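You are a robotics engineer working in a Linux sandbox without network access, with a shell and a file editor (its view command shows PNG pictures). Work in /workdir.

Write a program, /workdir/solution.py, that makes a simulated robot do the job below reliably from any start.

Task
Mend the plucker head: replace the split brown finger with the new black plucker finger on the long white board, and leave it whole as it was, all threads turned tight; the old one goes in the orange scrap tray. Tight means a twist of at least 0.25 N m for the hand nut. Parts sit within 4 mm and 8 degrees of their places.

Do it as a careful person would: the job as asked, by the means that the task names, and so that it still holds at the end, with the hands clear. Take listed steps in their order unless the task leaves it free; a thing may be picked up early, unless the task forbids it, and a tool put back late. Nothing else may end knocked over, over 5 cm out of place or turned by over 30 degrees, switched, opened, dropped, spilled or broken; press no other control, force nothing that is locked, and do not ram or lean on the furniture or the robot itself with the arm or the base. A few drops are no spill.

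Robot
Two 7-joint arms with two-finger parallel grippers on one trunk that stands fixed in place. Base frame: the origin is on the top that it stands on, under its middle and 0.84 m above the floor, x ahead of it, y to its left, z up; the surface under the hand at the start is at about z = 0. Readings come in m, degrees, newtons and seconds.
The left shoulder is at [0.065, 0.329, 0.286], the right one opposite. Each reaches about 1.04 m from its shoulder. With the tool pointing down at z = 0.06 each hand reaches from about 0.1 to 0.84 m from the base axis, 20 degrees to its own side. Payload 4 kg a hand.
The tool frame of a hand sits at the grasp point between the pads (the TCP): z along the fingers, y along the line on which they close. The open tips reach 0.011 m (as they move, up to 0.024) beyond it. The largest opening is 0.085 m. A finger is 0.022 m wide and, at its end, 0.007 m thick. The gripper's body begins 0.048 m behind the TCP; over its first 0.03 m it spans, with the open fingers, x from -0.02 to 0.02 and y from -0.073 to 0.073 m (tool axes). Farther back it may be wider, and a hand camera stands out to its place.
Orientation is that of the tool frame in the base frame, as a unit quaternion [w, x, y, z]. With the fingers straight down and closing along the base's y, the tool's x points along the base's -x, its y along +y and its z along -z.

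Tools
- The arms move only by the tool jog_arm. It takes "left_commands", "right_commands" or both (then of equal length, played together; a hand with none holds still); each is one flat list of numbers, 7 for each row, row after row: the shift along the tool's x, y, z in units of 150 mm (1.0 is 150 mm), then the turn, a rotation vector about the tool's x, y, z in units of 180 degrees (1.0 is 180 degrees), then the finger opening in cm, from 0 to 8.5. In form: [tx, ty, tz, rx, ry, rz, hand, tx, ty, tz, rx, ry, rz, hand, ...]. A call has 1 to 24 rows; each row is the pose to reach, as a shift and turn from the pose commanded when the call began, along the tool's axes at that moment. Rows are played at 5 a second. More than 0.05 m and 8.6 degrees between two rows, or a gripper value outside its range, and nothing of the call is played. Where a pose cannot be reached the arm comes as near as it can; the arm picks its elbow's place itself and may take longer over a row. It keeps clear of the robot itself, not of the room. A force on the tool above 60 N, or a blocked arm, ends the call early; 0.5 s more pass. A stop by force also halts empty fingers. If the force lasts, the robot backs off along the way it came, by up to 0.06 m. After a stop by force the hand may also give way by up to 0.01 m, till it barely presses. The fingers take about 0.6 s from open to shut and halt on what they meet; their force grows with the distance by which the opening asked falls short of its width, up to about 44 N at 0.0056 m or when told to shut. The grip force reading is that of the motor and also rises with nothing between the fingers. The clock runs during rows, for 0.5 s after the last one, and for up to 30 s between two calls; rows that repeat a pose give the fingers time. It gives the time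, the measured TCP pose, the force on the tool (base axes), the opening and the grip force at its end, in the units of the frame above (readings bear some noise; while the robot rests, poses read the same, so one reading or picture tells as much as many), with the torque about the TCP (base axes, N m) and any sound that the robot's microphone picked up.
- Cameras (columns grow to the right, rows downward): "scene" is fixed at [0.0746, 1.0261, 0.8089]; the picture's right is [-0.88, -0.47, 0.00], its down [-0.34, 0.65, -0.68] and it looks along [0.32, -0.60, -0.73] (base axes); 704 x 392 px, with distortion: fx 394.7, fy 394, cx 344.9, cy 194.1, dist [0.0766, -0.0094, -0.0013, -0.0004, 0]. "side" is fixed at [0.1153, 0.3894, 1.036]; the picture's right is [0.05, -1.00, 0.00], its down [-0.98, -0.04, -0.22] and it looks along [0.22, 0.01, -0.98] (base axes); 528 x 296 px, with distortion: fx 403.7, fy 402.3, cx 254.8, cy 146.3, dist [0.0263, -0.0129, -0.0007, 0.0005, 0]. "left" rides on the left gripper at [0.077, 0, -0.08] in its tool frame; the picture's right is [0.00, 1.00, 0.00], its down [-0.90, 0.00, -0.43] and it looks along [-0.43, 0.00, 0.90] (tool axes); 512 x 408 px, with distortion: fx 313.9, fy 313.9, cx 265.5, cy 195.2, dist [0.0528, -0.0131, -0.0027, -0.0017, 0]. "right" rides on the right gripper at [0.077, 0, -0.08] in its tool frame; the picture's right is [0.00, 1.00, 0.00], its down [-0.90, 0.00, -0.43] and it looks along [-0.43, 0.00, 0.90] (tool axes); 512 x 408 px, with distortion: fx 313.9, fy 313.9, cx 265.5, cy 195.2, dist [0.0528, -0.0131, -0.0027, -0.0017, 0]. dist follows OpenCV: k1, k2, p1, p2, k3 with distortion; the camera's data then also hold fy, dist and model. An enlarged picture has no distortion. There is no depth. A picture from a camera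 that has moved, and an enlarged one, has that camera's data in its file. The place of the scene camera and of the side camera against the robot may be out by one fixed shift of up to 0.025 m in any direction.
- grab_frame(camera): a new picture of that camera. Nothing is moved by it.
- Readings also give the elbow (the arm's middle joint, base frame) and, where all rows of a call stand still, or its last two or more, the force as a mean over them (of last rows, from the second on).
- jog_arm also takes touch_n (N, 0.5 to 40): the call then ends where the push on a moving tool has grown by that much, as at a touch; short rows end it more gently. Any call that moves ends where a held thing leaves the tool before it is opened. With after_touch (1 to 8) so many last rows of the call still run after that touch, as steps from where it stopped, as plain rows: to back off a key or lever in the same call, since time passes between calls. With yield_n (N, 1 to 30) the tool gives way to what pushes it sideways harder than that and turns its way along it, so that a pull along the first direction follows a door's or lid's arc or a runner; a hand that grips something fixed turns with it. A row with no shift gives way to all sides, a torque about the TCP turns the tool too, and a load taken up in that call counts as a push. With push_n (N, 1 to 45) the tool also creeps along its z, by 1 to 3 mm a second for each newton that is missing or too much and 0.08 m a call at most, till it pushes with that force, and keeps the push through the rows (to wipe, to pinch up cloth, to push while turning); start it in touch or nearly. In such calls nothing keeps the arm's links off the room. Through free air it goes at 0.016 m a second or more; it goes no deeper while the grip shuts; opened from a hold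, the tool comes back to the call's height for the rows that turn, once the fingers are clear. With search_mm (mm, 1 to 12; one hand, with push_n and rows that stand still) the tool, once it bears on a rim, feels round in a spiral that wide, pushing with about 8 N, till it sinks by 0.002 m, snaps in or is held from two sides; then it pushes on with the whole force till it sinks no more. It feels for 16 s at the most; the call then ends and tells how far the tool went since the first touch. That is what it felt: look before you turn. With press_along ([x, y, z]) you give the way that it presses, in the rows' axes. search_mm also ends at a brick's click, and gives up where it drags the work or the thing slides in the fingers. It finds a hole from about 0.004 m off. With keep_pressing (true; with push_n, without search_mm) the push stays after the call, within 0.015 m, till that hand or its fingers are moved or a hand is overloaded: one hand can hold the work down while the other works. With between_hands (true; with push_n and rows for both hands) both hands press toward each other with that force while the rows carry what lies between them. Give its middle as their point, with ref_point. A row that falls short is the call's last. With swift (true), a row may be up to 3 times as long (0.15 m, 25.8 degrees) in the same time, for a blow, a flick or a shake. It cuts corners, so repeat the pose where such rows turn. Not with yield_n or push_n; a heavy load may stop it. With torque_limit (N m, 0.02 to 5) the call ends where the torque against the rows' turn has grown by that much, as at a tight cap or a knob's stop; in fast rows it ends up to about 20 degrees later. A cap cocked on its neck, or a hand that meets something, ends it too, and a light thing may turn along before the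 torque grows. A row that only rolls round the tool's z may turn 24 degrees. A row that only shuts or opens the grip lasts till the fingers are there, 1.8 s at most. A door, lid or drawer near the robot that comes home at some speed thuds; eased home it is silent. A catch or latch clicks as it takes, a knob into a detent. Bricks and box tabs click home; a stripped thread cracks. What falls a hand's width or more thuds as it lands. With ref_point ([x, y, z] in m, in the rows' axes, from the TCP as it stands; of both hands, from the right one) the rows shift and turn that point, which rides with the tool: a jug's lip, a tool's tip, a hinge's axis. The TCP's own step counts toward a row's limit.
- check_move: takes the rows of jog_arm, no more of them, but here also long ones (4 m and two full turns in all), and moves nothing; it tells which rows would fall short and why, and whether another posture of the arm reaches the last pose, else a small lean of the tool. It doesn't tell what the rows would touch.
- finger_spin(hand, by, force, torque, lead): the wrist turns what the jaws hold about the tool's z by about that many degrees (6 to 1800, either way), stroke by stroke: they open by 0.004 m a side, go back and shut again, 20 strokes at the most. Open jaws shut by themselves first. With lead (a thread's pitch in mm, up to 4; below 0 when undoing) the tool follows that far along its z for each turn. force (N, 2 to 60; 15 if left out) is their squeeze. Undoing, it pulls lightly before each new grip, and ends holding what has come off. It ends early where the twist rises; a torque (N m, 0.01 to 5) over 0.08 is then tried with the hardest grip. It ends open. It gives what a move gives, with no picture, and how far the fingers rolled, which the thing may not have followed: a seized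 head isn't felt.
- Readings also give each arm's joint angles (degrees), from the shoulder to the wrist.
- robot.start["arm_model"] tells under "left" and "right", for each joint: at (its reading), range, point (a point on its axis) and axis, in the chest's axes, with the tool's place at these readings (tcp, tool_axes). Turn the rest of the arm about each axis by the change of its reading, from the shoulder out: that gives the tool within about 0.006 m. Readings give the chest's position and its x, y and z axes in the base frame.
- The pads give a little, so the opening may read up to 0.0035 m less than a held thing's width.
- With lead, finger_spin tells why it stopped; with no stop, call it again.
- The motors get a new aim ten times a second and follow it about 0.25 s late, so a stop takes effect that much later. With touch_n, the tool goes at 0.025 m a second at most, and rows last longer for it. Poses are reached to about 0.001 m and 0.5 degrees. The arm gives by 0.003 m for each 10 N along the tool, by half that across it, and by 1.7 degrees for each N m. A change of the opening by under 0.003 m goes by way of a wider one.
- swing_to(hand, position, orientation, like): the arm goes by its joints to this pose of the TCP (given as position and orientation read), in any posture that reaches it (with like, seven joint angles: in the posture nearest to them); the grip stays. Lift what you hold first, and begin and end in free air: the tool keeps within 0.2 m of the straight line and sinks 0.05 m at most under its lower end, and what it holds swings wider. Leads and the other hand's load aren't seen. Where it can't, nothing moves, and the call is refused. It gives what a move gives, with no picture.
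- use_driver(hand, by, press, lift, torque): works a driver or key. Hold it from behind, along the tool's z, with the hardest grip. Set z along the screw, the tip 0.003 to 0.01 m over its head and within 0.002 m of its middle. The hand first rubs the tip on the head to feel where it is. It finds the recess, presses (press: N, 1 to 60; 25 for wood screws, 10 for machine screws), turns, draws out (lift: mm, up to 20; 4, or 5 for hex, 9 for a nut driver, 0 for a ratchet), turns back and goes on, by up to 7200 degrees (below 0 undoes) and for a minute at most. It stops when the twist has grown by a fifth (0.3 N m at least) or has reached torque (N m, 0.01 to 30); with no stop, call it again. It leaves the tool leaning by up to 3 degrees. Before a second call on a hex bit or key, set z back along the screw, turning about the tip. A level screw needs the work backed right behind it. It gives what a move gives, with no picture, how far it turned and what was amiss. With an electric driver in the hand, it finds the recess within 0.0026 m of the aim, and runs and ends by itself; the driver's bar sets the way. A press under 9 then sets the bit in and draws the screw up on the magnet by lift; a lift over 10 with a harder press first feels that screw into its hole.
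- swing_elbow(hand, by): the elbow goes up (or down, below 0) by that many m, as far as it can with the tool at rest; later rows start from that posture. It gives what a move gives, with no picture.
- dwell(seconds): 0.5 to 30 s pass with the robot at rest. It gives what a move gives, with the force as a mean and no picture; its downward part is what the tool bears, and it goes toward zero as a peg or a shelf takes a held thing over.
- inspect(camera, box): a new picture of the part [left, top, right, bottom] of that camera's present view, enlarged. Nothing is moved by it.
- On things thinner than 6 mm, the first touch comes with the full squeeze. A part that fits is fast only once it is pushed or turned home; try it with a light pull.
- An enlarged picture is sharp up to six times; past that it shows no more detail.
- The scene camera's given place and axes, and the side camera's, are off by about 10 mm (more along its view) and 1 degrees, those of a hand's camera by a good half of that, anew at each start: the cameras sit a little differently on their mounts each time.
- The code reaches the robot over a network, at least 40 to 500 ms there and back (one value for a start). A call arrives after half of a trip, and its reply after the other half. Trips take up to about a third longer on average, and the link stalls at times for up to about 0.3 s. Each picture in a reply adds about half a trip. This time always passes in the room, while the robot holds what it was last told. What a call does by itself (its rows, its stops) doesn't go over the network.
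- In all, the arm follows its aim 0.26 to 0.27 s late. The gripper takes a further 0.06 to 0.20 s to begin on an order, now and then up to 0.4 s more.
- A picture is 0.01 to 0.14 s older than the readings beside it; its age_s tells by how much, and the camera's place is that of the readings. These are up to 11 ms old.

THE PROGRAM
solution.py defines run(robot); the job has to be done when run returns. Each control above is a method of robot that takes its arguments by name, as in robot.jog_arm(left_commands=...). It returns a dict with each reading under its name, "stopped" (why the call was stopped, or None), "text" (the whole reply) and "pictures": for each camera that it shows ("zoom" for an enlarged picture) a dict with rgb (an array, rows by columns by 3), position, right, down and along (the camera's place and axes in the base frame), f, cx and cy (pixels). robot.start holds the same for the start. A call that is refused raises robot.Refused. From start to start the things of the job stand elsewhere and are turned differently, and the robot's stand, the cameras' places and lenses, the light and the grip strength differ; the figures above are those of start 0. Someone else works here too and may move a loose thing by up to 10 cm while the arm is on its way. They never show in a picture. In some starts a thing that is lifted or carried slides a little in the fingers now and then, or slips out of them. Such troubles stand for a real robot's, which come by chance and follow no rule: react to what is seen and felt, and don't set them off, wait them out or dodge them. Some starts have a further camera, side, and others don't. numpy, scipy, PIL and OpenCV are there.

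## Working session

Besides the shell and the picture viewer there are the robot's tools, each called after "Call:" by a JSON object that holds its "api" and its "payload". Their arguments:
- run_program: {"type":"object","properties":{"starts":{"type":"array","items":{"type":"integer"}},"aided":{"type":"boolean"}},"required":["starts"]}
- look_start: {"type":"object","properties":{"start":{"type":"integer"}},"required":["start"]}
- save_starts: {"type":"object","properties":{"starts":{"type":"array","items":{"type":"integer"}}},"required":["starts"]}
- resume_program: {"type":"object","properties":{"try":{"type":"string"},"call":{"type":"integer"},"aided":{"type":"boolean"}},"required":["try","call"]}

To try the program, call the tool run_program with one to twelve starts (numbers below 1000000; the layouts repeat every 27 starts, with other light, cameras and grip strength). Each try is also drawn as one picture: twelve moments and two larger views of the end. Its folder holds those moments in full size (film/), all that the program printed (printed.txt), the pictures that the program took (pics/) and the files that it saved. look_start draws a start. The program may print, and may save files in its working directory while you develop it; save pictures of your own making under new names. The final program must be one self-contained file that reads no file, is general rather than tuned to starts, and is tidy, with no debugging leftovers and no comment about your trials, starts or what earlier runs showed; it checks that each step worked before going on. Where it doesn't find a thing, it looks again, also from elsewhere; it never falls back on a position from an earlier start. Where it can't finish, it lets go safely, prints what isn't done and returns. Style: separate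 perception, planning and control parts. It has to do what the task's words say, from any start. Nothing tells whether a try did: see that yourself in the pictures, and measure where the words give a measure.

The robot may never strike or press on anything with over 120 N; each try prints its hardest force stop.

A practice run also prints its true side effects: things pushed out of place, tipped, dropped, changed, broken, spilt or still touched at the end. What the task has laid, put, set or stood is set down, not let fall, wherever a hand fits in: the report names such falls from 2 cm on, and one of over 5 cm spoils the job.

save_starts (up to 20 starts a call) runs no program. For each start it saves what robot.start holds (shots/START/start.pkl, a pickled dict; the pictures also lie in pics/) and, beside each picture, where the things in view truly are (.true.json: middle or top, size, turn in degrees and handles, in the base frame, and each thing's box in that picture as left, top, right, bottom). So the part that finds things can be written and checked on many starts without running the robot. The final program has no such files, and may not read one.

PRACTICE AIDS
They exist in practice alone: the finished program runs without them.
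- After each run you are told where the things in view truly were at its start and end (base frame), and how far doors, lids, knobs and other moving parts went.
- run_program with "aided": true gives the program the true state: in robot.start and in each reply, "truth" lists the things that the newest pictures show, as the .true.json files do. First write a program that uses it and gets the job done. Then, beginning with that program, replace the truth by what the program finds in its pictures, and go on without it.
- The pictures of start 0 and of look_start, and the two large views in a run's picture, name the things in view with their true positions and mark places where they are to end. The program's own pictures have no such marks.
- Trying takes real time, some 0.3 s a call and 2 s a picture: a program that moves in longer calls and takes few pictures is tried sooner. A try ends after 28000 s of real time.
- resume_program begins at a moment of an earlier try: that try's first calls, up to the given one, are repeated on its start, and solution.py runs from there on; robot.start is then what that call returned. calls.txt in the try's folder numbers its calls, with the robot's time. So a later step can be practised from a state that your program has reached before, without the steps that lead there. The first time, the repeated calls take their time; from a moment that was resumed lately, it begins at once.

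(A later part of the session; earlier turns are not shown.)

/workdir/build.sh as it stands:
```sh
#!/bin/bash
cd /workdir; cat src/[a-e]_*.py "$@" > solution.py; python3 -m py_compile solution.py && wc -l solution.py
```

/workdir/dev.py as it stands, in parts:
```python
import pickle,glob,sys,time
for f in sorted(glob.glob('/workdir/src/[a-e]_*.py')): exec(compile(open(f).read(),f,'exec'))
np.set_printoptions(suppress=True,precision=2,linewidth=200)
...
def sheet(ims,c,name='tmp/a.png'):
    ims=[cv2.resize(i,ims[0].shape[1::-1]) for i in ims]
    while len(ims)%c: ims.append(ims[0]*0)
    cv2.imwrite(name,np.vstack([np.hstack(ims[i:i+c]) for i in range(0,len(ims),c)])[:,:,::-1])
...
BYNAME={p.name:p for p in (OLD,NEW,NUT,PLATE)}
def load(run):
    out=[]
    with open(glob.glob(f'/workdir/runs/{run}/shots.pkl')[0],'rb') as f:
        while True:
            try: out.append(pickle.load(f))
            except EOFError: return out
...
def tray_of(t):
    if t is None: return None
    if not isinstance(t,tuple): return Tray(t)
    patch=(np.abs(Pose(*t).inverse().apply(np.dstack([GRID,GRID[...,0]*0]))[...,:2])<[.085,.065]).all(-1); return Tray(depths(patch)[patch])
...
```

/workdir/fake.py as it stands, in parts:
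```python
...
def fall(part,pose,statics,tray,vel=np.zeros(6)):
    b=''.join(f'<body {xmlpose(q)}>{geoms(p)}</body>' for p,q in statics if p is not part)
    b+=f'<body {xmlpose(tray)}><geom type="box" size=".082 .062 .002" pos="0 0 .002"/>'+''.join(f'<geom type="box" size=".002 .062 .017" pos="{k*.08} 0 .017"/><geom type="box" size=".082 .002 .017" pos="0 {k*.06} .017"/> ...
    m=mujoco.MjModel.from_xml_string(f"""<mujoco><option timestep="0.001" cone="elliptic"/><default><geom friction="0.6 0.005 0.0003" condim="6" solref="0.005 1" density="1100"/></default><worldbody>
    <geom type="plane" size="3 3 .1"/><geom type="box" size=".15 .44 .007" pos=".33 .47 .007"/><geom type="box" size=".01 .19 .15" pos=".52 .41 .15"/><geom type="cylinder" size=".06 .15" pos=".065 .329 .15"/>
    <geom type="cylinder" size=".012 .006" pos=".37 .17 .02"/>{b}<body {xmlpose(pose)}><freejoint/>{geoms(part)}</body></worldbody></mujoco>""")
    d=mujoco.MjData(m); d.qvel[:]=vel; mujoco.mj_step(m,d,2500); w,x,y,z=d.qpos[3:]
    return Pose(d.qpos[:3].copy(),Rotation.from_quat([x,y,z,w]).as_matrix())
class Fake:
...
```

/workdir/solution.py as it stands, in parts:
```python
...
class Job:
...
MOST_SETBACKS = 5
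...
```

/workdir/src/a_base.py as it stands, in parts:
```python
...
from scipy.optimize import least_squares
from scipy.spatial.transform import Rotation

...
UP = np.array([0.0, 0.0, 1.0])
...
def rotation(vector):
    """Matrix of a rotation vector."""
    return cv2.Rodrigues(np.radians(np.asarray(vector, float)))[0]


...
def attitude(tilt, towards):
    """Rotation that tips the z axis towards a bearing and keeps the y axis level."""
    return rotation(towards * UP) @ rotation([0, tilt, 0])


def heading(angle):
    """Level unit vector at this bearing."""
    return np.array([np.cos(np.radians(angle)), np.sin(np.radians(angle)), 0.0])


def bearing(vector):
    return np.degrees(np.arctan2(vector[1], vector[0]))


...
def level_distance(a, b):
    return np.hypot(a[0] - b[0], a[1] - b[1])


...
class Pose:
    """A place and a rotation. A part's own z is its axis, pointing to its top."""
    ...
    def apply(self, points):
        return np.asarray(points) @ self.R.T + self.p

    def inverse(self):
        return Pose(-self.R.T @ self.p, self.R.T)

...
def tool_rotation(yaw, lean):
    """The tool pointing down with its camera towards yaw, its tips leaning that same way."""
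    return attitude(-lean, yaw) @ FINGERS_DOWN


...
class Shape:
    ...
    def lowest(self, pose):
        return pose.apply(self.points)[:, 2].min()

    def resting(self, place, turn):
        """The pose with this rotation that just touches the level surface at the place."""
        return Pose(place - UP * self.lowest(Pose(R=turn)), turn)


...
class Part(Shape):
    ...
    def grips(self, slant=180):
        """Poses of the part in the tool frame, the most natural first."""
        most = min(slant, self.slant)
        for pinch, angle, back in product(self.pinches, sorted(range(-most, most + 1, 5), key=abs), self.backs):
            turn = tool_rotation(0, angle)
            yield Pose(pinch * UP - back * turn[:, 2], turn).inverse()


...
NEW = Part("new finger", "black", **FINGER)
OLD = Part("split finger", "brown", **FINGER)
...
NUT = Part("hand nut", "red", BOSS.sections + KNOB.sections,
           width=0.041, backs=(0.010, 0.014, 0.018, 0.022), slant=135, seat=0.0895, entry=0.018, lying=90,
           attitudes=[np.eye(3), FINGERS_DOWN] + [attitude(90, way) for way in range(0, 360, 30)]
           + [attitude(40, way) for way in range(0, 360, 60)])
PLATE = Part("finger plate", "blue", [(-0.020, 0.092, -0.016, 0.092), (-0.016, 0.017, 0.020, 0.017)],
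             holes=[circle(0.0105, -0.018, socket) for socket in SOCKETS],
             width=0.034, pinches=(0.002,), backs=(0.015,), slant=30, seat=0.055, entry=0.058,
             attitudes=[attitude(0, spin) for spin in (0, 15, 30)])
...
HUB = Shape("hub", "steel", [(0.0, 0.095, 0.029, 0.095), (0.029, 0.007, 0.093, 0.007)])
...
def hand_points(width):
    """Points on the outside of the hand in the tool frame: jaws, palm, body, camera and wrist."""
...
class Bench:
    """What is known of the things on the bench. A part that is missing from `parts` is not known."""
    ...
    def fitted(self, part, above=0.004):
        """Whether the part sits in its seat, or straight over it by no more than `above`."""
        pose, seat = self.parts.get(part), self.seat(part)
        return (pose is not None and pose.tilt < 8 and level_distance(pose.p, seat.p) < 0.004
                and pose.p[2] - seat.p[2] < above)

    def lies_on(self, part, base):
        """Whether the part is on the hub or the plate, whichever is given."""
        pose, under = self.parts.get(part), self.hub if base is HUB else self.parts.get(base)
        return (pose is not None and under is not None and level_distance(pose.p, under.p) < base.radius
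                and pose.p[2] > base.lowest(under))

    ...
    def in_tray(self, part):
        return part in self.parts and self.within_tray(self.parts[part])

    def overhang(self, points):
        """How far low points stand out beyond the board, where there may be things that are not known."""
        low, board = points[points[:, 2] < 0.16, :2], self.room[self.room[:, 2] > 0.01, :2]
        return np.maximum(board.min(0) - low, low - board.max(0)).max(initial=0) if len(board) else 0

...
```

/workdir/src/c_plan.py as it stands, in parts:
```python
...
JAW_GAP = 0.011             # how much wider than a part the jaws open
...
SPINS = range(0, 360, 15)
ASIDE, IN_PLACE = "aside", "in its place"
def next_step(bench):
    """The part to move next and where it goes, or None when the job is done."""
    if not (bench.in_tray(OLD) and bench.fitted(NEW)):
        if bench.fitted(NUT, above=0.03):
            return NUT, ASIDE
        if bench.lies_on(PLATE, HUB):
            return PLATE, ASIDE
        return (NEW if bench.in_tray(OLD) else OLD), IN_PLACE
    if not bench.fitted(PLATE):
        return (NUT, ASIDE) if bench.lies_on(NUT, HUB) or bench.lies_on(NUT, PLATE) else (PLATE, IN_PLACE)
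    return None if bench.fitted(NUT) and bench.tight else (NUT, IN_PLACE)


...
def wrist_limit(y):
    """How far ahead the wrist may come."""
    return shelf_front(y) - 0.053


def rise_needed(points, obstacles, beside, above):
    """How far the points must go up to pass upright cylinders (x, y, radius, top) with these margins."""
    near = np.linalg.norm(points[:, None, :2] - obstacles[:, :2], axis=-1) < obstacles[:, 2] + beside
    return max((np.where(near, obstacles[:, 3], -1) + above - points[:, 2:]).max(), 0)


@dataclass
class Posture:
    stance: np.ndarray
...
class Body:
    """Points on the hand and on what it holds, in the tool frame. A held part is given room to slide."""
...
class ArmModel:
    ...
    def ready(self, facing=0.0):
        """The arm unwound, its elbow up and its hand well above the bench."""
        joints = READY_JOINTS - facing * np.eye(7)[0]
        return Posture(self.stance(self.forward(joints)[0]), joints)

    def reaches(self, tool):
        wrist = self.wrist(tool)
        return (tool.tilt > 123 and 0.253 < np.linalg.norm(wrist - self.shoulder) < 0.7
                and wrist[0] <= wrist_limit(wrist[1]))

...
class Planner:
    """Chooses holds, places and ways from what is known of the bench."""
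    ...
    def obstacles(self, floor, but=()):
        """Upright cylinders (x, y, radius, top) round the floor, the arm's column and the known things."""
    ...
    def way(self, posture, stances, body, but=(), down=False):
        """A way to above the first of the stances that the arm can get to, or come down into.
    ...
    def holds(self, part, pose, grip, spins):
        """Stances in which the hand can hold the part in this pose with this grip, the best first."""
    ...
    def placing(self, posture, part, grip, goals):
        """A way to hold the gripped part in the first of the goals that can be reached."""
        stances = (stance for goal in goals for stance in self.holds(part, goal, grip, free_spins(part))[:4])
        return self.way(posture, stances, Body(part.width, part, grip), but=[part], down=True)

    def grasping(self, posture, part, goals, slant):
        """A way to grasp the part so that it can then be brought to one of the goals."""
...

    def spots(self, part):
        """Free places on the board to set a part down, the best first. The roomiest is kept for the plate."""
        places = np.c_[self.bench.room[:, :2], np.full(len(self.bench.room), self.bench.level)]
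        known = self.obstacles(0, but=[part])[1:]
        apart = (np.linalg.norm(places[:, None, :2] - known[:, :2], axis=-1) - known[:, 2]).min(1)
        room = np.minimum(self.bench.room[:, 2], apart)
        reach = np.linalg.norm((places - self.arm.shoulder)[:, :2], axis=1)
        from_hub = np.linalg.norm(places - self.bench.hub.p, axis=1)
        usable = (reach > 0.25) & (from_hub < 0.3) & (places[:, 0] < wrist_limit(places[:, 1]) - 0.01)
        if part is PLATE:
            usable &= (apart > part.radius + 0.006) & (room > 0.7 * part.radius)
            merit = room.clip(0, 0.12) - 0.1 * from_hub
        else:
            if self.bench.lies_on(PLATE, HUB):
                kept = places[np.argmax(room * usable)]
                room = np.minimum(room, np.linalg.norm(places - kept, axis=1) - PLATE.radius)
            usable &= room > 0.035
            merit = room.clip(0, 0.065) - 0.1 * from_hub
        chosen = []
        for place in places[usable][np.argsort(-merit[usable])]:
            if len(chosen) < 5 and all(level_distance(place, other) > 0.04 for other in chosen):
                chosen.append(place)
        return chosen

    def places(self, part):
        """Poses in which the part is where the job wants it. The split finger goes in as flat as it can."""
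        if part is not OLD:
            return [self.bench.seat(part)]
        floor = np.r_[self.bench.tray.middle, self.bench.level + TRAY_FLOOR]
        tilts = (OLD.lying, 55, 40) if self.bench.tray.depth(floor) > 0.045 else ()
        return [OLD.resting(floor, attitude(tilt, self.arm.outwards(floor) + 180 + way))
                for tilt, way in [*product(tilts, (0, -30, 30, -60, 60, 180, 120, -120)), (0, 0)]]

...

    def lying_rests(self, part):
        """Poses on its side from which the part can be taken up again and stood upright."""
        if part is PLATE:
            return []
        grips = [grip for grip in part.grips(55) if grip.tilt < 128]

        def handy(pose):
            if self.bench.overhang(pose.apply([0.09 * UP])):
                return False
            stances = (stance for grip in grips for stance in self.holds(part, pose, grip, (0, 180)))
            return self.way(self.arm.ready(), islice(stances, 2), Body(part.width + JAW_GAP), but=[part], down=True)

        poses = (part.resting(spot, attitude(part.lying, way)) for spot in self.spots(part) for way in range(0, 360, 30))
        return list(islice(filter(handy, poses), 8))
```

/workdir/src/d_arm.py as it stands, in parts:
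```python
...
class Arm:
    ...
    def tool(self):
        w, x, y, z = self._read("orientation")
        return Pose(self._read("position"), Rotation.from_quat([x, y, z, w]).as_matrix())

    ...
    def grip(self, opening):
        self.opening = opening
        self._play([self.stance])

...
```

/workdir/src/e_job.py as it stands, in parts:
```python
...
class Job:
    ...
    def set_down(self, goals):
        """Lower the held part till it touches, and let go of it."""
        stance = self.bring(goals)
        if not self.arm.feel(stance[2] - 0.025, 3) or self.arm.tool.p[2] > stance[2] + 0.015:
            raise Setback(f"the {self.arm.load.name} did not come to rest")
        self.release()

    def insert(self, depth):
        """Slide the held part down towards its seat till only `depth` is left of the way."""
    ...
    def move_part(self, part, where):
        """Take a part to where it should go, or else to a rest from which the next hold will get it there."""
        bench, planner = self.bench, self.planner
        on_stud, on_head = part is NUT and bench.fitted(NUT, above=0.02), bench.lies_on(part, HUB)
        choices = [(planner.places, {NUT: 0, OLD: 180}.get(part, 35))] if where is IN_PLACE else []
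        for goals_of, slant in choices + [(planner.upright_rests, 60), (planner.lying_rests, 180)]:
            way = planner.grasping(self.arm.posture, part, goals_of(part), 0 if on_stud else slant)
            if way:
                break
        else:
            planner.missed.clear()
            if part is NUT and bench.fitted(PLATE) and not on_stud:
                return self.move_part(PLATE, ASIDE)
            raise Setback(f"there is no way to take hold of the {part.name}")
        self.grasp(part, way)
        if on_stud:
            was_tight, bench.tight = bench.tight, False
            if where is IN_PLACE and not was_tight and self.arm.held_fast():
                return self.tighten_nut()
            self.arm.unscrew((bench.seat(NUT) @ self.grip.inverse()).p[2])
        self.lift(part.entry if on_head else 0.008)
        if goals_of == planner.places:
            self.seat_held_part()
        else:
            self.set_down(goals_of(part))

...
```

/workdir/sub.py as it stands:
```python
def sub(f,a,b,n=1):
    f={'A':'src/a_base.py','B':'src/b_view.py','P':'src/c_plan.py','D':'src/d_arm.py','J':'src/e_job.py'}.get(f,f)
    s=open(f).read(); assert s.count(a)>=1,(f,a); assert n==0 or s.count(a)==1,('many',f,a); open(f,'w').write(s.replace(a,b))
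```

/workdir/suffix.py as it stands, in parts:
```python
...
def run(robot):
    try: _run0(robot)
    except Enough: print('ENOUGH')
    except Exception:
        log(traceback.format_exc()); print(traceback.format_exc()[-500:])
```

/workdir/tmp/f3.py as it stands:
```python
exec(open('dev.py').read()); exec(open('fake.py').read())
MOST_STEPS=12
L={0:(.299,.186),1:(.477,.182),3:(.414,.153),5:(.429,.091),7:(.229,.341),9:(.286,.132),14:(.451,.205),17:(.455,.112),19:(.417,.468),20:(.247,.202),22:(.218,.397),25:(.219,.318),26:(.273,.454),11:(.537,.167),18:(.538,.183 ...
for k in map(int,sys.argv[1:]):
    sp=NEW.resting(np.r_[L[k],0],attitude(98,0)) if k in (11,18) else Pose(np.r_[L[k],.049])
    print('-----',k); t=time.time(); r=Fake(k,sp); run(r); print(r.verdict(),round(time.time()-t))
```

```bash
cd /workdir && cat > tmp/d1.py <<'E'
exec(open('dev.py').read()); exec(open('fake.py').read())
np.set_printoptions(precision=3)
sp=NEW.resting(np.r_[.537,.167,0],attitude(98,0)); r=Fake(11,sp); MOST_SETBACKS=1
j=Job(r); j.run(); b=j.bench; pl=j.planner
pickle.dump(dict(parts={k.name:(v.p,v.R) for k,v in b.parts.items()},room=b.room),open('tmp/d1.pkl','wb'))
for k,v in b.parts.items(): print(k.name,v.p,v.tilt,bearing(v.axis))
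print(pl.spots(NEW)); L=pl.lying_rests(NEW); print([(p.p,bearing(p.axis).round()) for p in L])
for g in NEW.grips():
    h=pl.holds(NEW,b.parts[NEW],g,SPINS)
    if h: print(g.p,g.tilt,h[0],pl.way(j.arm.posture,h,Body(.028),down=True) is not None,[len(pl.holds(NEW,x,g,SPINS)) for x in L])
E
python3 tmp/d1.py; grep -n "grasping" runs/017_start38/log.txt | cut -c1-330; grep -n "set_down\|release" runs/017_start38/log.txt | cut -c1-250
```

```text
Putting the hand nut aside.
Putting the finger plate aside.
Putting the split finger in its place.
   settles from [0.34  0.769 0.045] 55 to [0.327 0.762 0.029] 98
Putting the new finger in its place.
Setback: there is no way to take hold of the new finger.
Not done: the new finger is not fitted; the plate is not on; the nut is not tight.
hand nut [0.28  0.15  0.028] 0.0 0.0
finger plate [0.33  0.55  0.034] 1.4787793334710982e-06 0.0
split finger [0.327 0.762 0.029] 98.0 -152.97049115102206
new finger [0.537 0.167 0.01 ] 98.0 -0.031522365706050645
[array([0.35 , 0.1  , 0.014]), array([0.32 , 0.2  , 0.014]), array([0.31 , 0.08 , 0.014]), array([0.26 , 0.08 , 0.014])]
[(array([0.35 , 0.1  , 0.025]), np.float64(-150.0)), (array([0.32 , 0.2  , 0.025]), np.float64(-150.0)), (array([0.32 , 0.2  , 0.025]), np.float64(-120.0)), (array([0.32 , 0.2  , 0.025]), np.float64(-90.0))]
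[0.005 0.    0.018] 50.0 [   0.531    0.167    0.028   -0.018  -32.    -180.032] True [0, 0, 0, 0]
[0.005 0.    0.021] 50.0 [   0.53     0.167    0.031   -0.018  -32.    -180.032] True [0, 0, 0, 0]
[-0.005  0.     0.018] 50.0 [  0.531   0.167   0.028  -0.018 -32.     -0.032] True [0, 0, 0, 0]
[-0.005  0.     0.021] 50.0 [  0.53    0.167   0.031  -0.018 -32.     -0.032] True [0, 0, 0, 0]
[0.004 0.    0.018] 45.00000000000001 [   0.53     0.167    0.027   -0.02   -37.    -180.032] True [0, 0, 0, 0]
[0.004 0.    0.021] 45.00000000000001 [   0.528    0.167    0.029   -0.02   -37.    -180.032] True [0, 0, 0, 0]
[-0.004  0.     0.018] 45.00000000000001 [  0.53    0.167   0.027  -0.02  -37.     -0.032] True [0, 0, 0, 0]
[-0.004  0.     0.021] 45.00000000000001 [  0.528   0.167   0.029  -0.02  -37.     -0.032] True [0, 0, 0, 0]
[0.013 0.    0.012] 45.00000000000001 [   0.54     0.167    0.028   -0.02   -37.    -180.032] True [0, 0, 0, 0]
[-0.013  0.     0.012] 45.00000000000001 [  0.54    0.167   0.028  -0.02  -37.     -0.032] True [0, 0, 0, 0]
42:  = grasping  hand nut [<[290.  180.   28.6] t0.0>0 s158>, <[290.  140.   28.6] t0.0>0 s158>, <[250.  120.   28.6] t0.0>0 s158> ..5] 0 -> [370.  330.2 113.6   0.   -0.   -7.4] (0.2s)
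116:  = grasping  finger plate [<[330.  550.   34.1] t0.0>0 s158>, <[290.  560.   34.1] t0.0>0 s158>, <[290.  520.   34.1] t0.0>0 s158> ..5] 60 -> [370.3 330.2  86.1   0.   -0.   -7.5] (0.6s)
166:  = grasping  finger plate [<[330.  550.   34.1] t0.0>0 s158>, <[290.  560.   34.1] t0.0>0 s158>, <[290.  520.   34.1] t0.0>0 s158> ..5] 60 -> [369.8 330.2  86.1   0.   -0.   -7.4] (0.3s)
231:  = grasping  split finger [<[340.7 770.3  28.6] t98.0>-122 s58>, <[340.7 770.3  28.6] t98.0>-152 s28>, <[340.7 770.3  28.6] t98.0>-92 s88> ..32] 180 -> [307.3 356.3  84.1   0.   -0.    7.4] (2.0s)
301:  = grasping  new finger [<[307.6 355.8  64.1] t0.0>0 s157>] 35 -> None (0.2s)
302:  = grasping  new finger [<[250.  100.   49.1] t0.0>0 s157>, <[330.  100.   49.1] t0.0>0 s157>, <[290.   90.   49.1] t0.0>0 s157> ..5] 60 -> None (0.4s)
303:  = grasping  new finger [<[250.  100.   24.6] t98.0>-150 s30>, <[250.  100.   24.6] t98.0>-120 s60>, <[250.  100.   24.6] t98.0>-90 s90> ..8] 180 -> [ 531.   166.8   26.9   -0.7  -32.  -181.3] (0.8s)
389:  = grasping  new finger [<[307.8 356.3  64.1] t0.0>0 s158>] 35 -> None (0.1s)
390:  = grasping  new finger [<[250.  100.   49.1] t0.0>0 s158>, <[330.  100.   49.1] t0.0>0 s158>, <[290.   90.   49.1] t0.0>0 s158> ..5] 60 -> None (0.2s)
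391:  = grasping  new finger [<[250.  100.   24.6] t98.0>-150 s30>, <[250.  100.   24.6] t98.0>-120 s60>, <[250.  100.   24.6] t98.0>-90 s90> ..8] 180 -> [ 474.4  166.    41.2   -0.6  -22.  -181.5] (0.3s)
462:  = grasping  new finger [<[307.4 356.3  64.1] t0.0>0 s157>] 35 -> None (0.1s)
463:  = grasping  new finger [<[360.   90.   49.1] t0.0>0 s157>, <[230.  650.   49.1] t0.0>0 s157>, <[230.  730.   49.1] t0.0>0 s157>] 60 -> [234.3  89.7  36.9  27.  -45.6  30.6] (0.3s)
512:  = grasping  new finger [<[307.3 356.8  64.1] t0.0>0 s157>] 35 -> None (0.1s)
513:  = grasping  new finger [<[360.   90.   49.1] t0.0>0 s157>, <[230.  650.   49.1] t0.0>0 s157>, <[230.  730.   49.1] t0.0>0 s157> ..4] 60 -> [ 237.9   92.7   37.7   21.9  -37.  -149.4] (0.8s)
580:  = grasping  new finger [<[307.9 356.9  64.1] t0.0>0 s157>] 35 -> [358.5  90.1  71.2   0.   -0.  -33.2] (0.3s)
644:  = grasping  finger plate [<[370.6 330.1  69.1] t0.0>0 s158>] 35 -> [331.9 550.6  51.    0.   -0.   38.6] (0.2s)
713:  = grasping  hand nut [<[370.1 329.9 103.6] t0.0>0 s157>] 0 -> [288.9 180.5  38.6   0.   -0.  -28.6] (0.3s)
67:  > set_down [<[290.  180.   28.6] t0.0>0 s158>, <[290.  140.   28.6] t0.0>0 s158>, <[250.  120.   28.6] t0.0>0 s158> ..5]
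76:   > release
182:  > set_down [<[330.  550.   34.1] t0.0>0 s158>, <[290.  560.   34.1] t0.0>0 s158>, <[290.  520.   34.1] t0.0>0 s158> ..5]
191:   > release
244:  > set_down [<[340.7 770.3  28.6] t98.0>-122 s58>, <[340.7 770.3  28.6] t98.0>-152 s28>, <[340.7 770.3  28.6] t98.0>-92 s88> ..32]
256:   > release
319:  > set_down [<[250.  100.   24.6] t98.0>-150 s30>, <[250.  100.   24.6] t98.0>-120 s60>, <[250.  100.   24.6] t98.0>-90 s90> ..8]
335:  > set_down [<[250.  100.   49.1] t0.0>0 s157>, <[330.  100.   49.1] t0.0>0 s157>, <[290.   90.   49.1] t0.0>0 s157> ..13]
344:  > release
407:  > set_down [<[250.  100.   24.6] t98.0>-150 s30>, <[250.  100.   24.6] t98.0>-120 s60>, <[250.  100.   24.6] t98.0>-90 s90> ..8]
418:   > release
527:  > set_down [<[360.   90.   49.1] t0.0>0 s157>, <[230.  650.   49.1] t0.0>0 s157>, <[230.  730.   49.1] t0.0>0 s157> ..4]
536:   > release
606:  > release
674:  > release
```

```bash
cd /workdir && cat > tmp/d2.py <<'E'
exec(open('dev.py').read()); exec(open('fake.py').read())
np.set_printoptions(precision=3)
d=pickle.load(open('tmp/d1.pkl','rb')); r=Fake(11)
b=Bench(hub=r.world.hub,tray=tray_of((r.world.tray.p,r.world.tray.R)),parts={BYNAME[k]:Pose(*v) for k,v in d['parts'].items()},room=d['room'])
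pl=Planner(r.model,b); part=NEW
print('hand length',r.model.hand_length)
grips=[g for g in part.grips(55) if g.tilt<128]; g50=[g for g in part.grips() if abs(g.tilt-50)<1][:2]
def handy(pose):
    if b.overhang(pose.apply([0.09*UP])): return False
    st=(s for g in grips for s in pl.holds(part,pose,g,(0,180)))
    return pl.way(pl.arm.ready(),islice(st,2),Body(part.width+JAW_GAP),but=[part],down=True)
t=time.time()
for x,y,rm in b.room:
    if rm>0.022 and round(x*100)%3==0 and round(y*100)%3==0 and y<0.7:
        known=pl.obstacles(0,but=[part])[1:]; ap=(np.hypot(known[:,0]-x,known[:,1]-y)-known[:,2]).min()
        if ap<0.025: continue
        out=[]
        for way in range(0,360,30):
            pose=part.resting(np.array([x,y,.014]),attitude(98,way))
            if handy(pose): out.append(str(way)+('*' if any(pl.placing(pl.arm.ready(),part,g,[pose]) for g in g50) else ''))
        print(round(x,2),round(y,2),round(rm,3),round(ap,3),out)
print(time.time()-t)
E
python3 tmp/d2.py
```

```text
hand length 0.30950003231017603
0.21 0.09 0.022 0.072 []
0.21 0.12 0.022 0.056 []
0.21 0.15 0.022 0.049 ['270', '300']
0.21 0.18 0.022 0.055 ['270', '300']
0.21 0.21 0.022 0.071 ['270', '300']
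0.21 0.24 0.022 0.089 ['270', '300']
0.21 0.27 0.022 0.076 ['270', '300']
0.21 0.3 0.022 0.068 ['60', '90', '270', '300']
0.21 0.33 0.022 0.065 ['60', '90', '270']
0.21 0.36 0.022 0.068 ['60', '90']
0.21 0.39 0.022 0.076 ['60', '90']
0.21 0.42 0.022 0.085 ['60', '90']
0.21 0.45 0.022 0.064 ['60', '90']
0.21 0.48 0.022 0.047 ['60', '90']
0.21 0.51 0.022 0.034 ['60', '90']
0.21 0.6 0.022 0.038 ['90']
0.21 0.63 0.022 0.052 ['90']
0.21 0.66 0.022 0.067 ['90']
0.21 0.69 0.022 0.063 ['90']
0.24 0.09 0.042 0.052 []
0.24 0.21 0.039 0.051 ['270', '300']
0.24 0.24 0.052 0.063 ['270', '300']
0.24 0.27 0.033 0.048 ['270', '300']
0.24 0.3 0.024 0.038 ['270']
0.24 0.36 0.024 0.038 ['90']
0.24 0.39 0.033 0.048 ['90']
0.24 0.42 0.048 0.063 ['90']
0.24 0.45 0.033 0.042 ['90']
0.24 0.66 0.042 0.04 []
0.24 0.69 0.027 0.033 []
0.27 0.06 0.022 0.07 []
0.27 0.09 0.033 0.04 []
0.27 0.21 0.03 0.04 ['270']
0.27 0.24 0.031 0.04 ['240', '270']
0.27 0.42 0.024 0.04 ['90', '120']
0.3 0.06 0.022 0.072 ['180']
0.3 0.09 0.037 0.043 []
0.3 0.21 0.036 0.043 ['240', '270']
0.33 0.06 0.022 0.083 ['180']
0.33 0.09 0.052 0.058 []
0.33 0.12 0.032 0.038 ['210']
0.33 0.15 0.025 0.03 ['270']
0.33 0.21 0.024 0.031 ['240', '270']
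0.36 0.06 0.022 0.1 ['180']
0.36 0.09 0.052 0.08 []
0.36 0.12 0.032 0.065 ['210']
0.39 0.06 0.022 0.122 ['180']
0.39 0.09 0.052 0.105 ['180']
0.39 0.12 0.035 0.094 ['210']
0.42 0.06 0.022 0.146 ['180']
0.42 0.09 0.052 0.132 ['180']
0.42 0.12 0.051 0.121 ['210']
0.42 0.15 0.033 0.092 ['210', '240']
0.42 0.18 0.032 0.063 ['240']
0.42 0.21 0.027 0.035 ['240']
0.42 0.45 0.027 0.035 ['120', '150']
0.42 0.66 0.027 0.029 ['240']
0.45 0.06 0.022 0.172 ['120', '180']
0.45 0.09 0.022 0.158 []
0.45 0.12 0.022 0.13 ['210']
0.45 0.15 0.022 0.102 ['210', '240']
0.45 0.18 0.022 0.075 ['240']
0.45 0.21 0.022 0.049 ['240']
0.45 0.45 0.022 0.049 ['120']
0.45 0.48 0.022 0.047 ['120']
0.45 0.51 0.022 0.035 ['120', '150']
0.45 0.54 0.022 0.029 ['120', '150']
0.45 0.57 0.022 0.03 ['120', '150']
0.45 0.6 0.022 0.038 ['120', '150', '180']
0.45 0.63 0.022 0.052 ['120', '150', '180']
0.45 0.66 0.022 0.051 ['150', '210']
0.45 0.69 0.022 0.043 []
39.03746700286865
```

```bash
cd /workdir && cat > tmp/e3.py <<'E'
import sys; sys.path.insert(0,'/workdir')
from sub import sub
s=open('src/c_plan.py').read()
a=s.index('    def spots(self'); b=s.index('    def places(self')
s=s[:a]+'''    def free_places(self, part):
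        """Places on the board near the head, with the distance from each to a known thing and to anything at all."""
        rows = self.bench.room[np.linalg.norm(self.bench.room[:, :2] - self.bench.hub.p[:2], axis=1) < 0.3]
        known = self.obstacles(0, but=[part])[1:]
        apart = (np.linalg.norm(rows[:, None, :2] - known[:, :2], axis=-1) - known[:, 2]).min(1)
        return np.c_[rows[:, :2], np.full(len(rows), self.bench.level)], apart, np.minimum(rows[:, 2], apart)

    def spots(self, part):
        """Free places to stand a part on, the best first. The roomiest is kept for the plate."""
        places, apart, room = self.free_places(part)
        reach = np.linalg.norm((places - self.arm.shoulder)[:, :2], axis=1)
        usable = (reach > 0.25) & (places[:, 0] < wrist_limit(places[:, 1]) - 0.01)
        if part is PLATE:
            usable &= (apart > part.radius + 0.006) & (room > 0.7 * part.radius)
        else:
            if self.bench.lies_on(PLATE, HUB):
                kept = places[np.argmax(room * usable)]
                room = np.minimum(room, np.linalg.norm(places - kept, axis=1) - PLATE.radius)
            usable &= room > 0.03
        merit = room.clip(0, part.radius + 0.04) - 0.1 * np.linalg.norm(places - self.bench.hub.p, axis=1)
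        return spread_out(places[usable], merit[usable], 0.04)[:8]

'''+s[b:]
a=s.index('    def lying_rests(self')
s=s[:a]+'''    def lying_rests(self, part):
        """Poses on its side on the bare board, the roomiest first."""
        if part is PLATE:
            return []
        places, _, room = self.free_places(part)
        poses = [part.resting(spot, attitude(part.lying, way)) for way in range(0, 360, 30)
                 for spot in spread_out(places[room > 0.022], room[room > 0.022], 0.028)]
        gaps = room[cKDTree(places).query([pose.apply(part.points) for pose in poses])[1]].min(1) if poses else []
        return [poses[k] for k in np.argsort(gaps)[::-1] if gaps[k] > 0.008]

    def handy_rests(self, part):
        """Those lying rests from which the part can be taken up again and stood upright."""
        grips = [grip for grip in part.grips(55) if grip.tilt < 128]

        def handy(pose):
            if self.bench.overhang(pose.apply([0.09 * UP])):
                return False
            stances = (stance for grip in grips for stance in self.holds(part, pose, grip, (0, 180)))
            return self.way(self.arm.ready(), islice(stances, 2), Body(part.width + JAW_GAP), but=[part], down=True)

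        return list(islice(filter(handy, self.lying_rests(part)), 30))
'''
s=s.replace('''@dataclass
class Posture:''','''def spread_out(places, merits, distance):
    """The best of the places that are more than this distance apart, the best first."""
    chosen = []
    for place in places[np.argsort(-merits)]:
        if all(level_distance(place, other) > distance for other in chosen):
            chosen.append(place)
    return chosen


@dataclass
class Posture:''')
s=s.replace('''    if not (bench.in_tray(OLD) and bench.fitted(NEW)):
        if bench.fitted(NUT, above=0.03):
''','''    if not (bench.in_tray(OLD) and bench.fitted(NEW)):
        if bench.fitted(NUT) and bench.parts[NEW].tilt > 8:
            return NEW, ASIDE    # stand it up while there is still room on the board
        if bench.fitted(NUT, above=0.03):
''')
open('src/c_plan.py','w').write(s)
sub('A','from scipy.spatial.transform','from scipy.spatial import cKDTree\nfrom scipy.spatial.transform')
sub('J','''        for goals_of, slant in choices + [(planner.upright_rests, 60), (planner.lying_rests, 180)]:
            way = planner.grasping(self.arm.posture, part, goals_of(part), 0 if on_stud else slant)
''','''        choices += [(planner.upright_rests, 60), (planner.handy_rests, 180), (planner.lying_rests, 180)]
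        for goals_of, slant in choices:
            goals = goals_of(part)
            way = planner.grasping(self.arm.posture, part, goals, 0 if on_stud else slant)
''')
sub('J','self.set_down(goals_of(part))','self.set_down(goals)')
E
python3 tmp/e3.py; time python3 tmp/f3.py 11 18 2>&1 | tail -40
```

```text
----- 11
Putting the new finger aside.
Putting the new finger aside.
Putting the hand nut aside.
Putting the finger plate aside.
Putting the split finger in its place.
   settles from [0.34 0.77 0.04] 55 to [0.33 0.76 0.03] 98
Putting the new finger in its place.
Putting the finger plate in its place.
Putting the hand nut in its place.
The plucker head is mended.
{'ok': True, 't': 819, 'calls': 237, 'pics': 103, 'warn': []} 64
----- 18
Putting the new finger aside.
Putting the new finger aside.
Putting the hand nut aside.
Putting the finger plate aside.
Putting the split finger in its place.
   settles from [0.34 0.77 0.04] 55 to [0.33 0.76 0.03] 98
Putting the new finger in its place.
Putting the finger plate in its place.
Putting the hand nut in its place.
The plucker head is mended.
{'ok': True, 't': 821, 'calls': 237, 'pics': 103, 'warn': []} 63
real	2m7.503s
user	1m50.332s
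sys	0m0.750s
```

```bash
cd /workdir && cat > tmp/h1.py <<'E'
# drop outcomes for a finger near the socket -> tmp/drops.pkl
exec(open('dev.py').read()); exec(open('fake.py').read())
r=Fake(0); w=r.world; rng=np.random.default_rng(1); out=[]
st=[(HUB,w.hub),(r.ring,w.hub),(PLATE,Pose(np.array([.33,.55,.034]))),(NUT,Pose(np.array([.28,.15,.0285])))]
for k in range(160):
    seat=w.seat(OLD); u=rng.uniform()
    if k%2: p=seat.p+[*rng.normal(0,.0007,2),rng.uniform(.012,.09)]; v=np.array([0,0,rng.uniform(-.05,.1)])
    else:
        d=heading(rng.choice([85,-90,-60,-70])); p=seat.p+UP*0.105+d*rng.uniform(0,.12); v=d*rng.uniform(0,.17)
    q=fall(OLD,Pose(p),st,w.tray,np.r_[v+rng.normal(0,.02,3),rng.normal(0,1.5,3)]); out.append((q.p,q.R))
pickle.dump(out,open('tmp/drops.pkl','wb'))
from collections import Counter
print(Counter(('hub' if level_distance(p,w.hub.p)<.095 and p[2]>.045 else 'board',int(round(Pose(p,R).tilt/20)*20)) for p,R in out))
E
cat > tmp/h2.py <<'E'
exec(open('dev.py').read()); exec(open('fake.py').read())
np.set_printoptions(precision=3)
d=pickle.load(open('tmp/d1.pkl','rb')); r=Fake(11)
b=Bench(hub=r.world.hub,tray=tray_of((r.world.tray.p,r.world.tray.R)),parts={BYNAME[k]:Pose(*v) for k,v in d['parts'].items()},room=d['room'])
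pl=Planner(r.model,b); part=NEW; bad=[]; D=pickle.load(open('tmp/drops.pkl','rb')); G={}
from collections import Counter; C=Counter()
for k,(p,R) in enumerate(D):
    if len(sys.argv)>1 and str(k) not in sys.argv[1:]: continue
    b.parts[NEW]=pose=Pose(p,R)
    if b.fitted(NEW): continue
    t=time.time()
    for goals_of,slant in [(pl.places,35),(pl.upright_rests,60),(pl.handy_rests,180),(pl.lying_rests,180)]:
        n=goals_of.__name__
        if n not in G: G[n]=goals_of(part)
        way=pl.grasping(r.model.ready(),part,G[n],slant)
        if way: break
    else: n='NONE'; bad.append(k)
    C[n]+=1
    if n in('NONE','lying_rests'): print(k,p,round(pose.tilt),round(bearing(pose.axis)),'r',round(level_distance(p,b.hub.p),3),n,round(time.time()-t,1),flush=True)
print(C,bad)
im=[]
for k in bad:
    I=np.full((300,300,3),255,np.uint8); f=lambda P:np.round(np.c_[150-(P[:,1]-.33)*1000,150-(P[:,0]-.37)*1000]).astype(np.int32)
    for sh,q,c in [(HUB,b.hub,(150,150,150)),(r.ring,b.hub,(0,0,0)),(NEW,Pose(*D[k]),(255,0,0))]:
        for pc in sh.pieces: cv2.polylines(I,[cv2.convexHull(f(q.apply(pc)))],True,c,1)
    cv2.putText(I,f'{k} t{Pose(*D[k]).tilt:.0f} z{D[k][0][2]*1000:.0f}',(4,18),0,.6,(0,0,255),1); im.append(I)
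if im: sheet(im[:24],6)
E
time python3 tmp/h1.py; time python3 tmp/h2.py
```

```text
Counter({('board', 100): 73, ('hub', 0): 35, ('hub', 100): 26, ('board', 140): 6, ('hub', 60): 5, ('board', 120): 4, ('hub', 80): 3, ('board', 0): 2, ('board', 80): 2, ('board', 60): 2, ('hub', 20): 2})
10 [0.371 0.303 0.054] 98 -17 r 0.027 NONE 3.4
16 [0.348 0.515 0.029] 98 56 r 0.186 NONE 3.2
17 [0.347 0.363 0.054] 98 11 r 0.04 NONE 2.1
30 [0.296 0.41  0.025] 98 -119 r 0.109 NONE 3.0
36 [0.291 0.412 0.025] 98 -128 r 0.114 NONE 2.6
40 [0.383 0.29  0.054] 98 19 r 0.043 NONE 2.4
45 [0.265 0.356 0.042] 133 -160 r 0.108 NONE 0.9
50 [0.379 0.295 0.054] 98 2 r 0.036 NONE 2.1
53 [0.339 0.329 0.054] 98 -32 r 0.031 NONE 3.4
67 [0.348 0.356 0.054] 98 22 r 0.034 NONE 1.8
68 [0.357 0.316 0.054] 98 -69 r 0.019 NONE 3.8
78 [0.283 0.254 0.025] 98 126 r 0.115 NONE 3.6
80 [0.388 0.317 0.054] 98 26 r 0.022 NONE 2.2
86 [0.338 0.311 0.054] 98 77 r 0.037 NONE 5.5
87 [0.344 0.363 0.054] 98 11 r 0.042 NONE 2.3
88 [0.369 0.271 0.054] 98 -61 r 0.059 NONE 3.2
95 [0.346 0.354 0.054] 98 -10 r 0.034 NONE 1.9
98 [0.339 0.366 0.054] 98 28 r 0.048 NONE 3.1
114 [0.411 0.288 0.054] 98 -16 r 0.059 NONE 2.6
116 [0.376 0.446 0.025] 98 -17 r 0.116 NONE 2.6
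119 [0.264 0.393 0.025] 98 50 r 0.123 NONE 2.3
145 [0.346 0.351 0.054] 98 -11 r 0.032 NONE 2.4
146 [0.36  0.3   0.054] 98 -43 r 0.032 NONE 2.6
159 [0.263 0.371 0.025] 98 -120 r 0.114 NONE 5.9
Counter({'handy_rests': 81, 'NONE': 24, 'places': 14, 'upright_rests': 14}) [10, 16, 17, 30, 36, 40, 45, 50, 53, 67, 68, 78, 80, 86, 87, 88, 95, 98, 114, 116, 119, 145, 146, 159]
real	0m21.759s
user	0m20.468s
sys	0m0.160s

real	3m25.641s
user	3m24.390s
sys	0m0.144s
```

View /workdir/tmp/a.png

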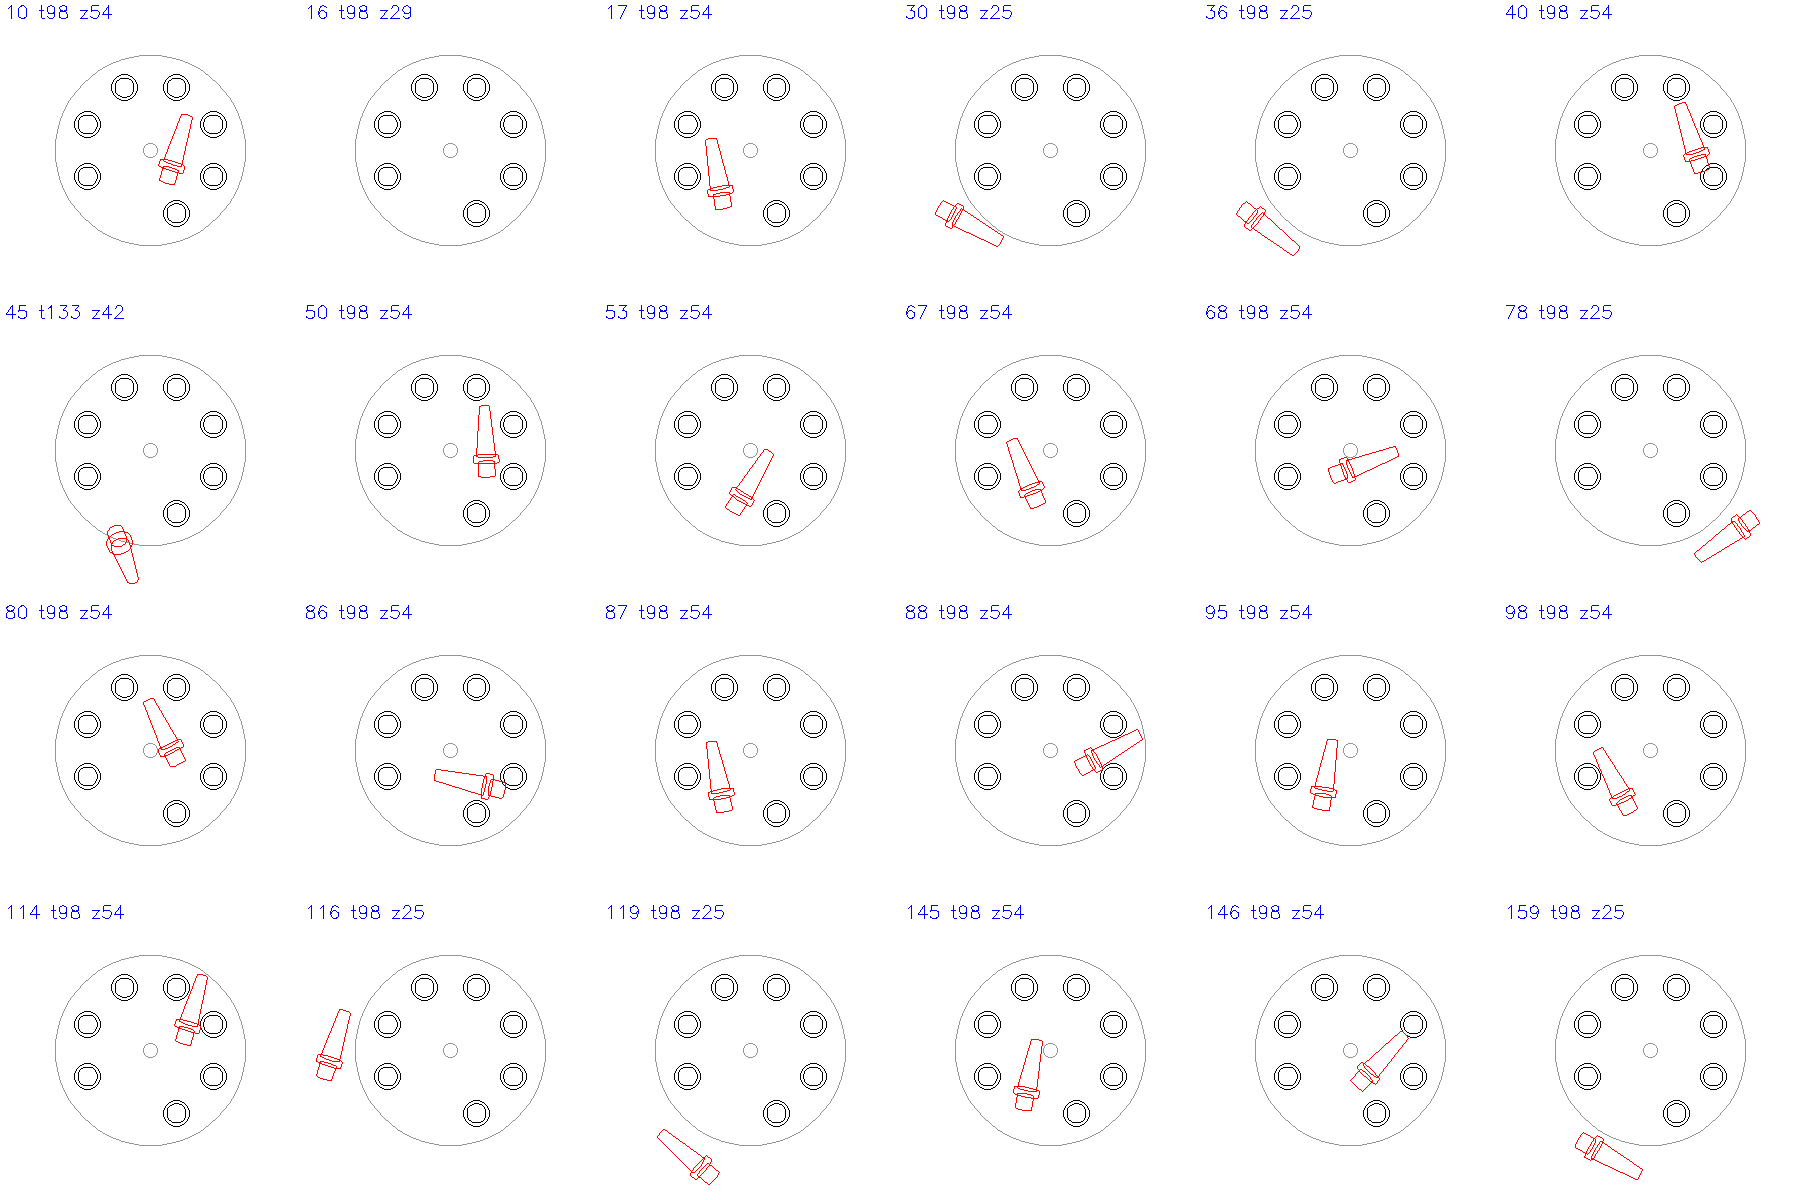

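```bash
cd /workdir && cat > tmp/h3.py <<'E'
exec(open('dev.py').read()); exec(open('fake.py').read())
np.set_printoptions(precision=3)
d=pickle.load(open('tmp/d1.pkl','rb')); r=Fake(11)
b=Bench(hub=r.world.hub,tray=tray_of((r.world.tray.p,r.world.tray.R)),parts={BYNAME[k]:Pose(*v) for k,v in d['parts'].items()},room=d['room'])
pl=Planner(r.model,b); part=NEW; D=pickle.load(open('tmp/drops.pkl','rb'))
bad=[10, 16, 17, 30, 36, 40, 45, 50, 53, 67, 68, 78, 80, 86, 87, 88, 95, 98, 114, 116, 119, 145, 146, 159]
def local(z): return 2*max(np.interp(np.clip(z+dz,z0,z1),[z0,z1],[r0,r1]) for dz in(-.011,.011) for z0,r0,z1,r1 in NEW.sections if z0<z+.011 and z1>z-.011)
def ok(pose,pinches,skews,gap,beside,rolls=(0,-15,15),backs=(.018,.021)):
    floor=min(b.level,max(part.lowest(pose),0)); obs=pl.obstacles(floor,but=[part])
    # align the finger's spin so that its y is level
    pose=Pose(pose.p,attitude(pose.tilt,bearing(pose.axis)))
    for z in pinches:
      for sk in skews:
        w=local(z)/np.cos(np.radians(sk))+.022*abs(np.tan(np.radians(sk)))*(0.6 if abs(z)>.027 else 1)+gap; hp=hand_points(w)
        for lean in (0,-10,10,-20,20,-30,30,-45,45):
          for roll in rolls:
            for flip in (0,180):
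              for back in backs:
                R=rotation(pose.axis*roll)@tool_rotation(bearing(pose.axis)+sk,lean)@rotation(flip*UP); tool=Pose(pose.apply(z*UP)-back*R[:,2],R)
                if pl.arm.reaches(tool) and rise_needed(tool.apply(hp),obs,beside,.001)==0: return (z,sk,lean,roll)
P0=(.006,.018,.028); P1=P0+(-.033,.035); P2=P1+(-.018,-.004,.012,.023,-.04)
for name,a in [('base',(P0,(0,),.011,.002)),('gap6',(P0,(0,),.006,.002)),('P1',(P1,(0,),.008,.002)),('P2',(P2,(0,),.008,.002)),('P1 skew',(P1,(0,15,-15),.006,.002)),('P1 skew30',(P1,(0,15,-15,30,-30),.006,.002)),('P1 roll',(P1,(0,),.008,.002,(0,-15,15,-30,30))),('P1 b0',(P1,(0,),.008,.0)),('all',(P2,(0,15,-15,30,-30),.006,.001,(0,-10,10,-20,20,-30,30)))]:
    res={k:ok(Pose(*D[k]),*a) for k in bad}; print(name,sum(v is not None for v in res.values()),[k for k,v in res.items() if v is None],flush=True)
E
time python3 tmp/h3.py
```

```text
base 2 [10, 16, 17, 30, 36, 40, 50, 53, 67, 68, 78, 80, 86, 87, 88, 95, 98, 114, 116, 119, 146, 159]
gap6 2 [10, 16, 17, 30, 36, 40, 50, 53, 67, 68, 78, 80, 86, 87, 88, 95, 98, 114, 116, 119, 146, 159]
P1 16 [40, 50, 53, 86, 88, 114, 146, 159]
P2 18 [50, 86, 88, 114, 146, 159]
P1 skew 18 [40, 50, 88, 114, 146, 159]
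P1 skew30 19 [40, 50, 88, 114, 159]
P1 roll 16 [40, 50, 53, 86, 88, 114, 146, 159]
P1 b0 17 [40, 50, 53, 86, 88, 114, 159]
all 23 [88]
real	1m21.060s
user	1m20.896s
sys	0m0.073s
```

```bash
cd /workdir && cat > tmp/e4.py <<'E'
import sys; sys.path.insert(0,'/workdir')
from sub import sub
sub('A','''    pinches: tuple = (0.0,) # where on its axis the pads may aim, best first
''','''    pinches: tuple = ()     # where on its axis the pads may aim, best first
''')
sub('A','''            yield Pose(pinch * UP - back * turn[:, 2], turn).inverse()
''','''            if pinch >= 0 or abs(angle) >= 75:    # its foot can only be taken from the side
                yield Pose(pinch * UP - back * turn[:, 2], turn).inverse()
''')
sub('A','pinches=(0.006, 0.018, 0.028), backs=(0.014, 0.018, 0.022, 0.025), slant=135,\n              seat=','pinches=(0.006, 0.018, 0.028, -0.034, 0.035), backs=(0.014, 0.018, 0.022, 0.025),\n              slant=135, seat=')
sub('A','+ [attitude(50, way) for way in range(0, 360, 60)])','+ [attitude(tilt, way) for tilt in (55, 135) for way in range(0, 360, 60)])')
sub('A','''width=0.041, backs=(0.010, 0.014, 0.018, 0.022), slant=135, seat=0.0895, entry=0.018, lying=90,''','''width=0.041, pinches=(0.0,), backs=(0.010, 0.014, 0.018, 0.022),
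           slant=135, seat=0.0895, entry=0.018, lying=90,''')
sub('D','self.width < 0.6 * self.load.width','self.width < 0.5 * self.load.width')
sub('J','abs(arm.width - part.width) > 0.006','abs(arm.width - part.width) > 0.007')
sub('P','''        pose = self.bench.parts[part]
        for grip in part.grips(slant):''','''        pose = self.bench.parts[part]
        for grip in part.grips(slant):''')
E
python3 tmp/e4.py; time python3 tmp/h2.py 10 16 17 30 36 40 45 50 53 67 68 78 80 86 87 88 95 98 114 116 119 145 146 159
```

```text
50 [0.379 0.295 0.054] 98 2 r 0.036 NONE 4.1
53 [0.339 0.329 0.054] 98 -32 r 0.031 NONE 6.1
86 [0.338 0.311 0.054] 98 77 r 0.037 NONE 12.2
88 [0.369 0.271 0.054] 98 -61 r 0.059 NONE 7.6
114 [0.411 0.288 0.054] 98 -16 r 0.059 NONE 4.3
146 [0.36  0.3   0.054] 98 -43 r 0.032 NONE 5.0
159 [0.263 0.371 0.025] 98 -120 r 0.114 NONE 8.1
Counter({'handy_rests': 17, 'NONE': 7}) [50, 53, 86, 88, 114, 146, 159]
real	1m42.690s
user	1m40.799s
sys	0m0.121s
```

```bash
cd /workdir && cat > tmp/batch.sh <<'E'
#!/bin/bash
cd /workdir; rm -rf tmp/snap; mkdir -p tmp/snap; cp -r src tmp/snap/
seq $1 $2 | SRC=/workdir/tmp/snap/src OMP_NUM_THREADS=1 xargs -P 2 -I{} sh -c 'python3 tmp/f5.py {} > tmp/fk/{}.txt 2>&1'
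E
python3 - <<'E'
import sys; sys.path.insert(0,'/workdir')
from sub import sub
sub('dev.py',"import pickle,glob,sys,time\nfor f in sorted(glob.glob('/workdir/src/[a-e]_*.py'))","import pickle,glob,sys,time,os\nfor f in sorted(glob.glob(os.environ.get('SRC','/workdir/src')+'/[a-e]_*.py'))")
E
rm -f tmp/fk/*.txt; python3 tmp/f3.py 1 2>&1 | tail -3; ./build.sh suffix.py; cp -r src old/src_019; nohup tmp/batch.sh 1 40 > /dev/null 2>&1 &
```

```text
Putting the hand nut in its place.
The plucker head is mended.
{'ok': True, 't': 717, 'calls': 184, 'pics': 77, 'warn': []} 30
1644 solution.py
```

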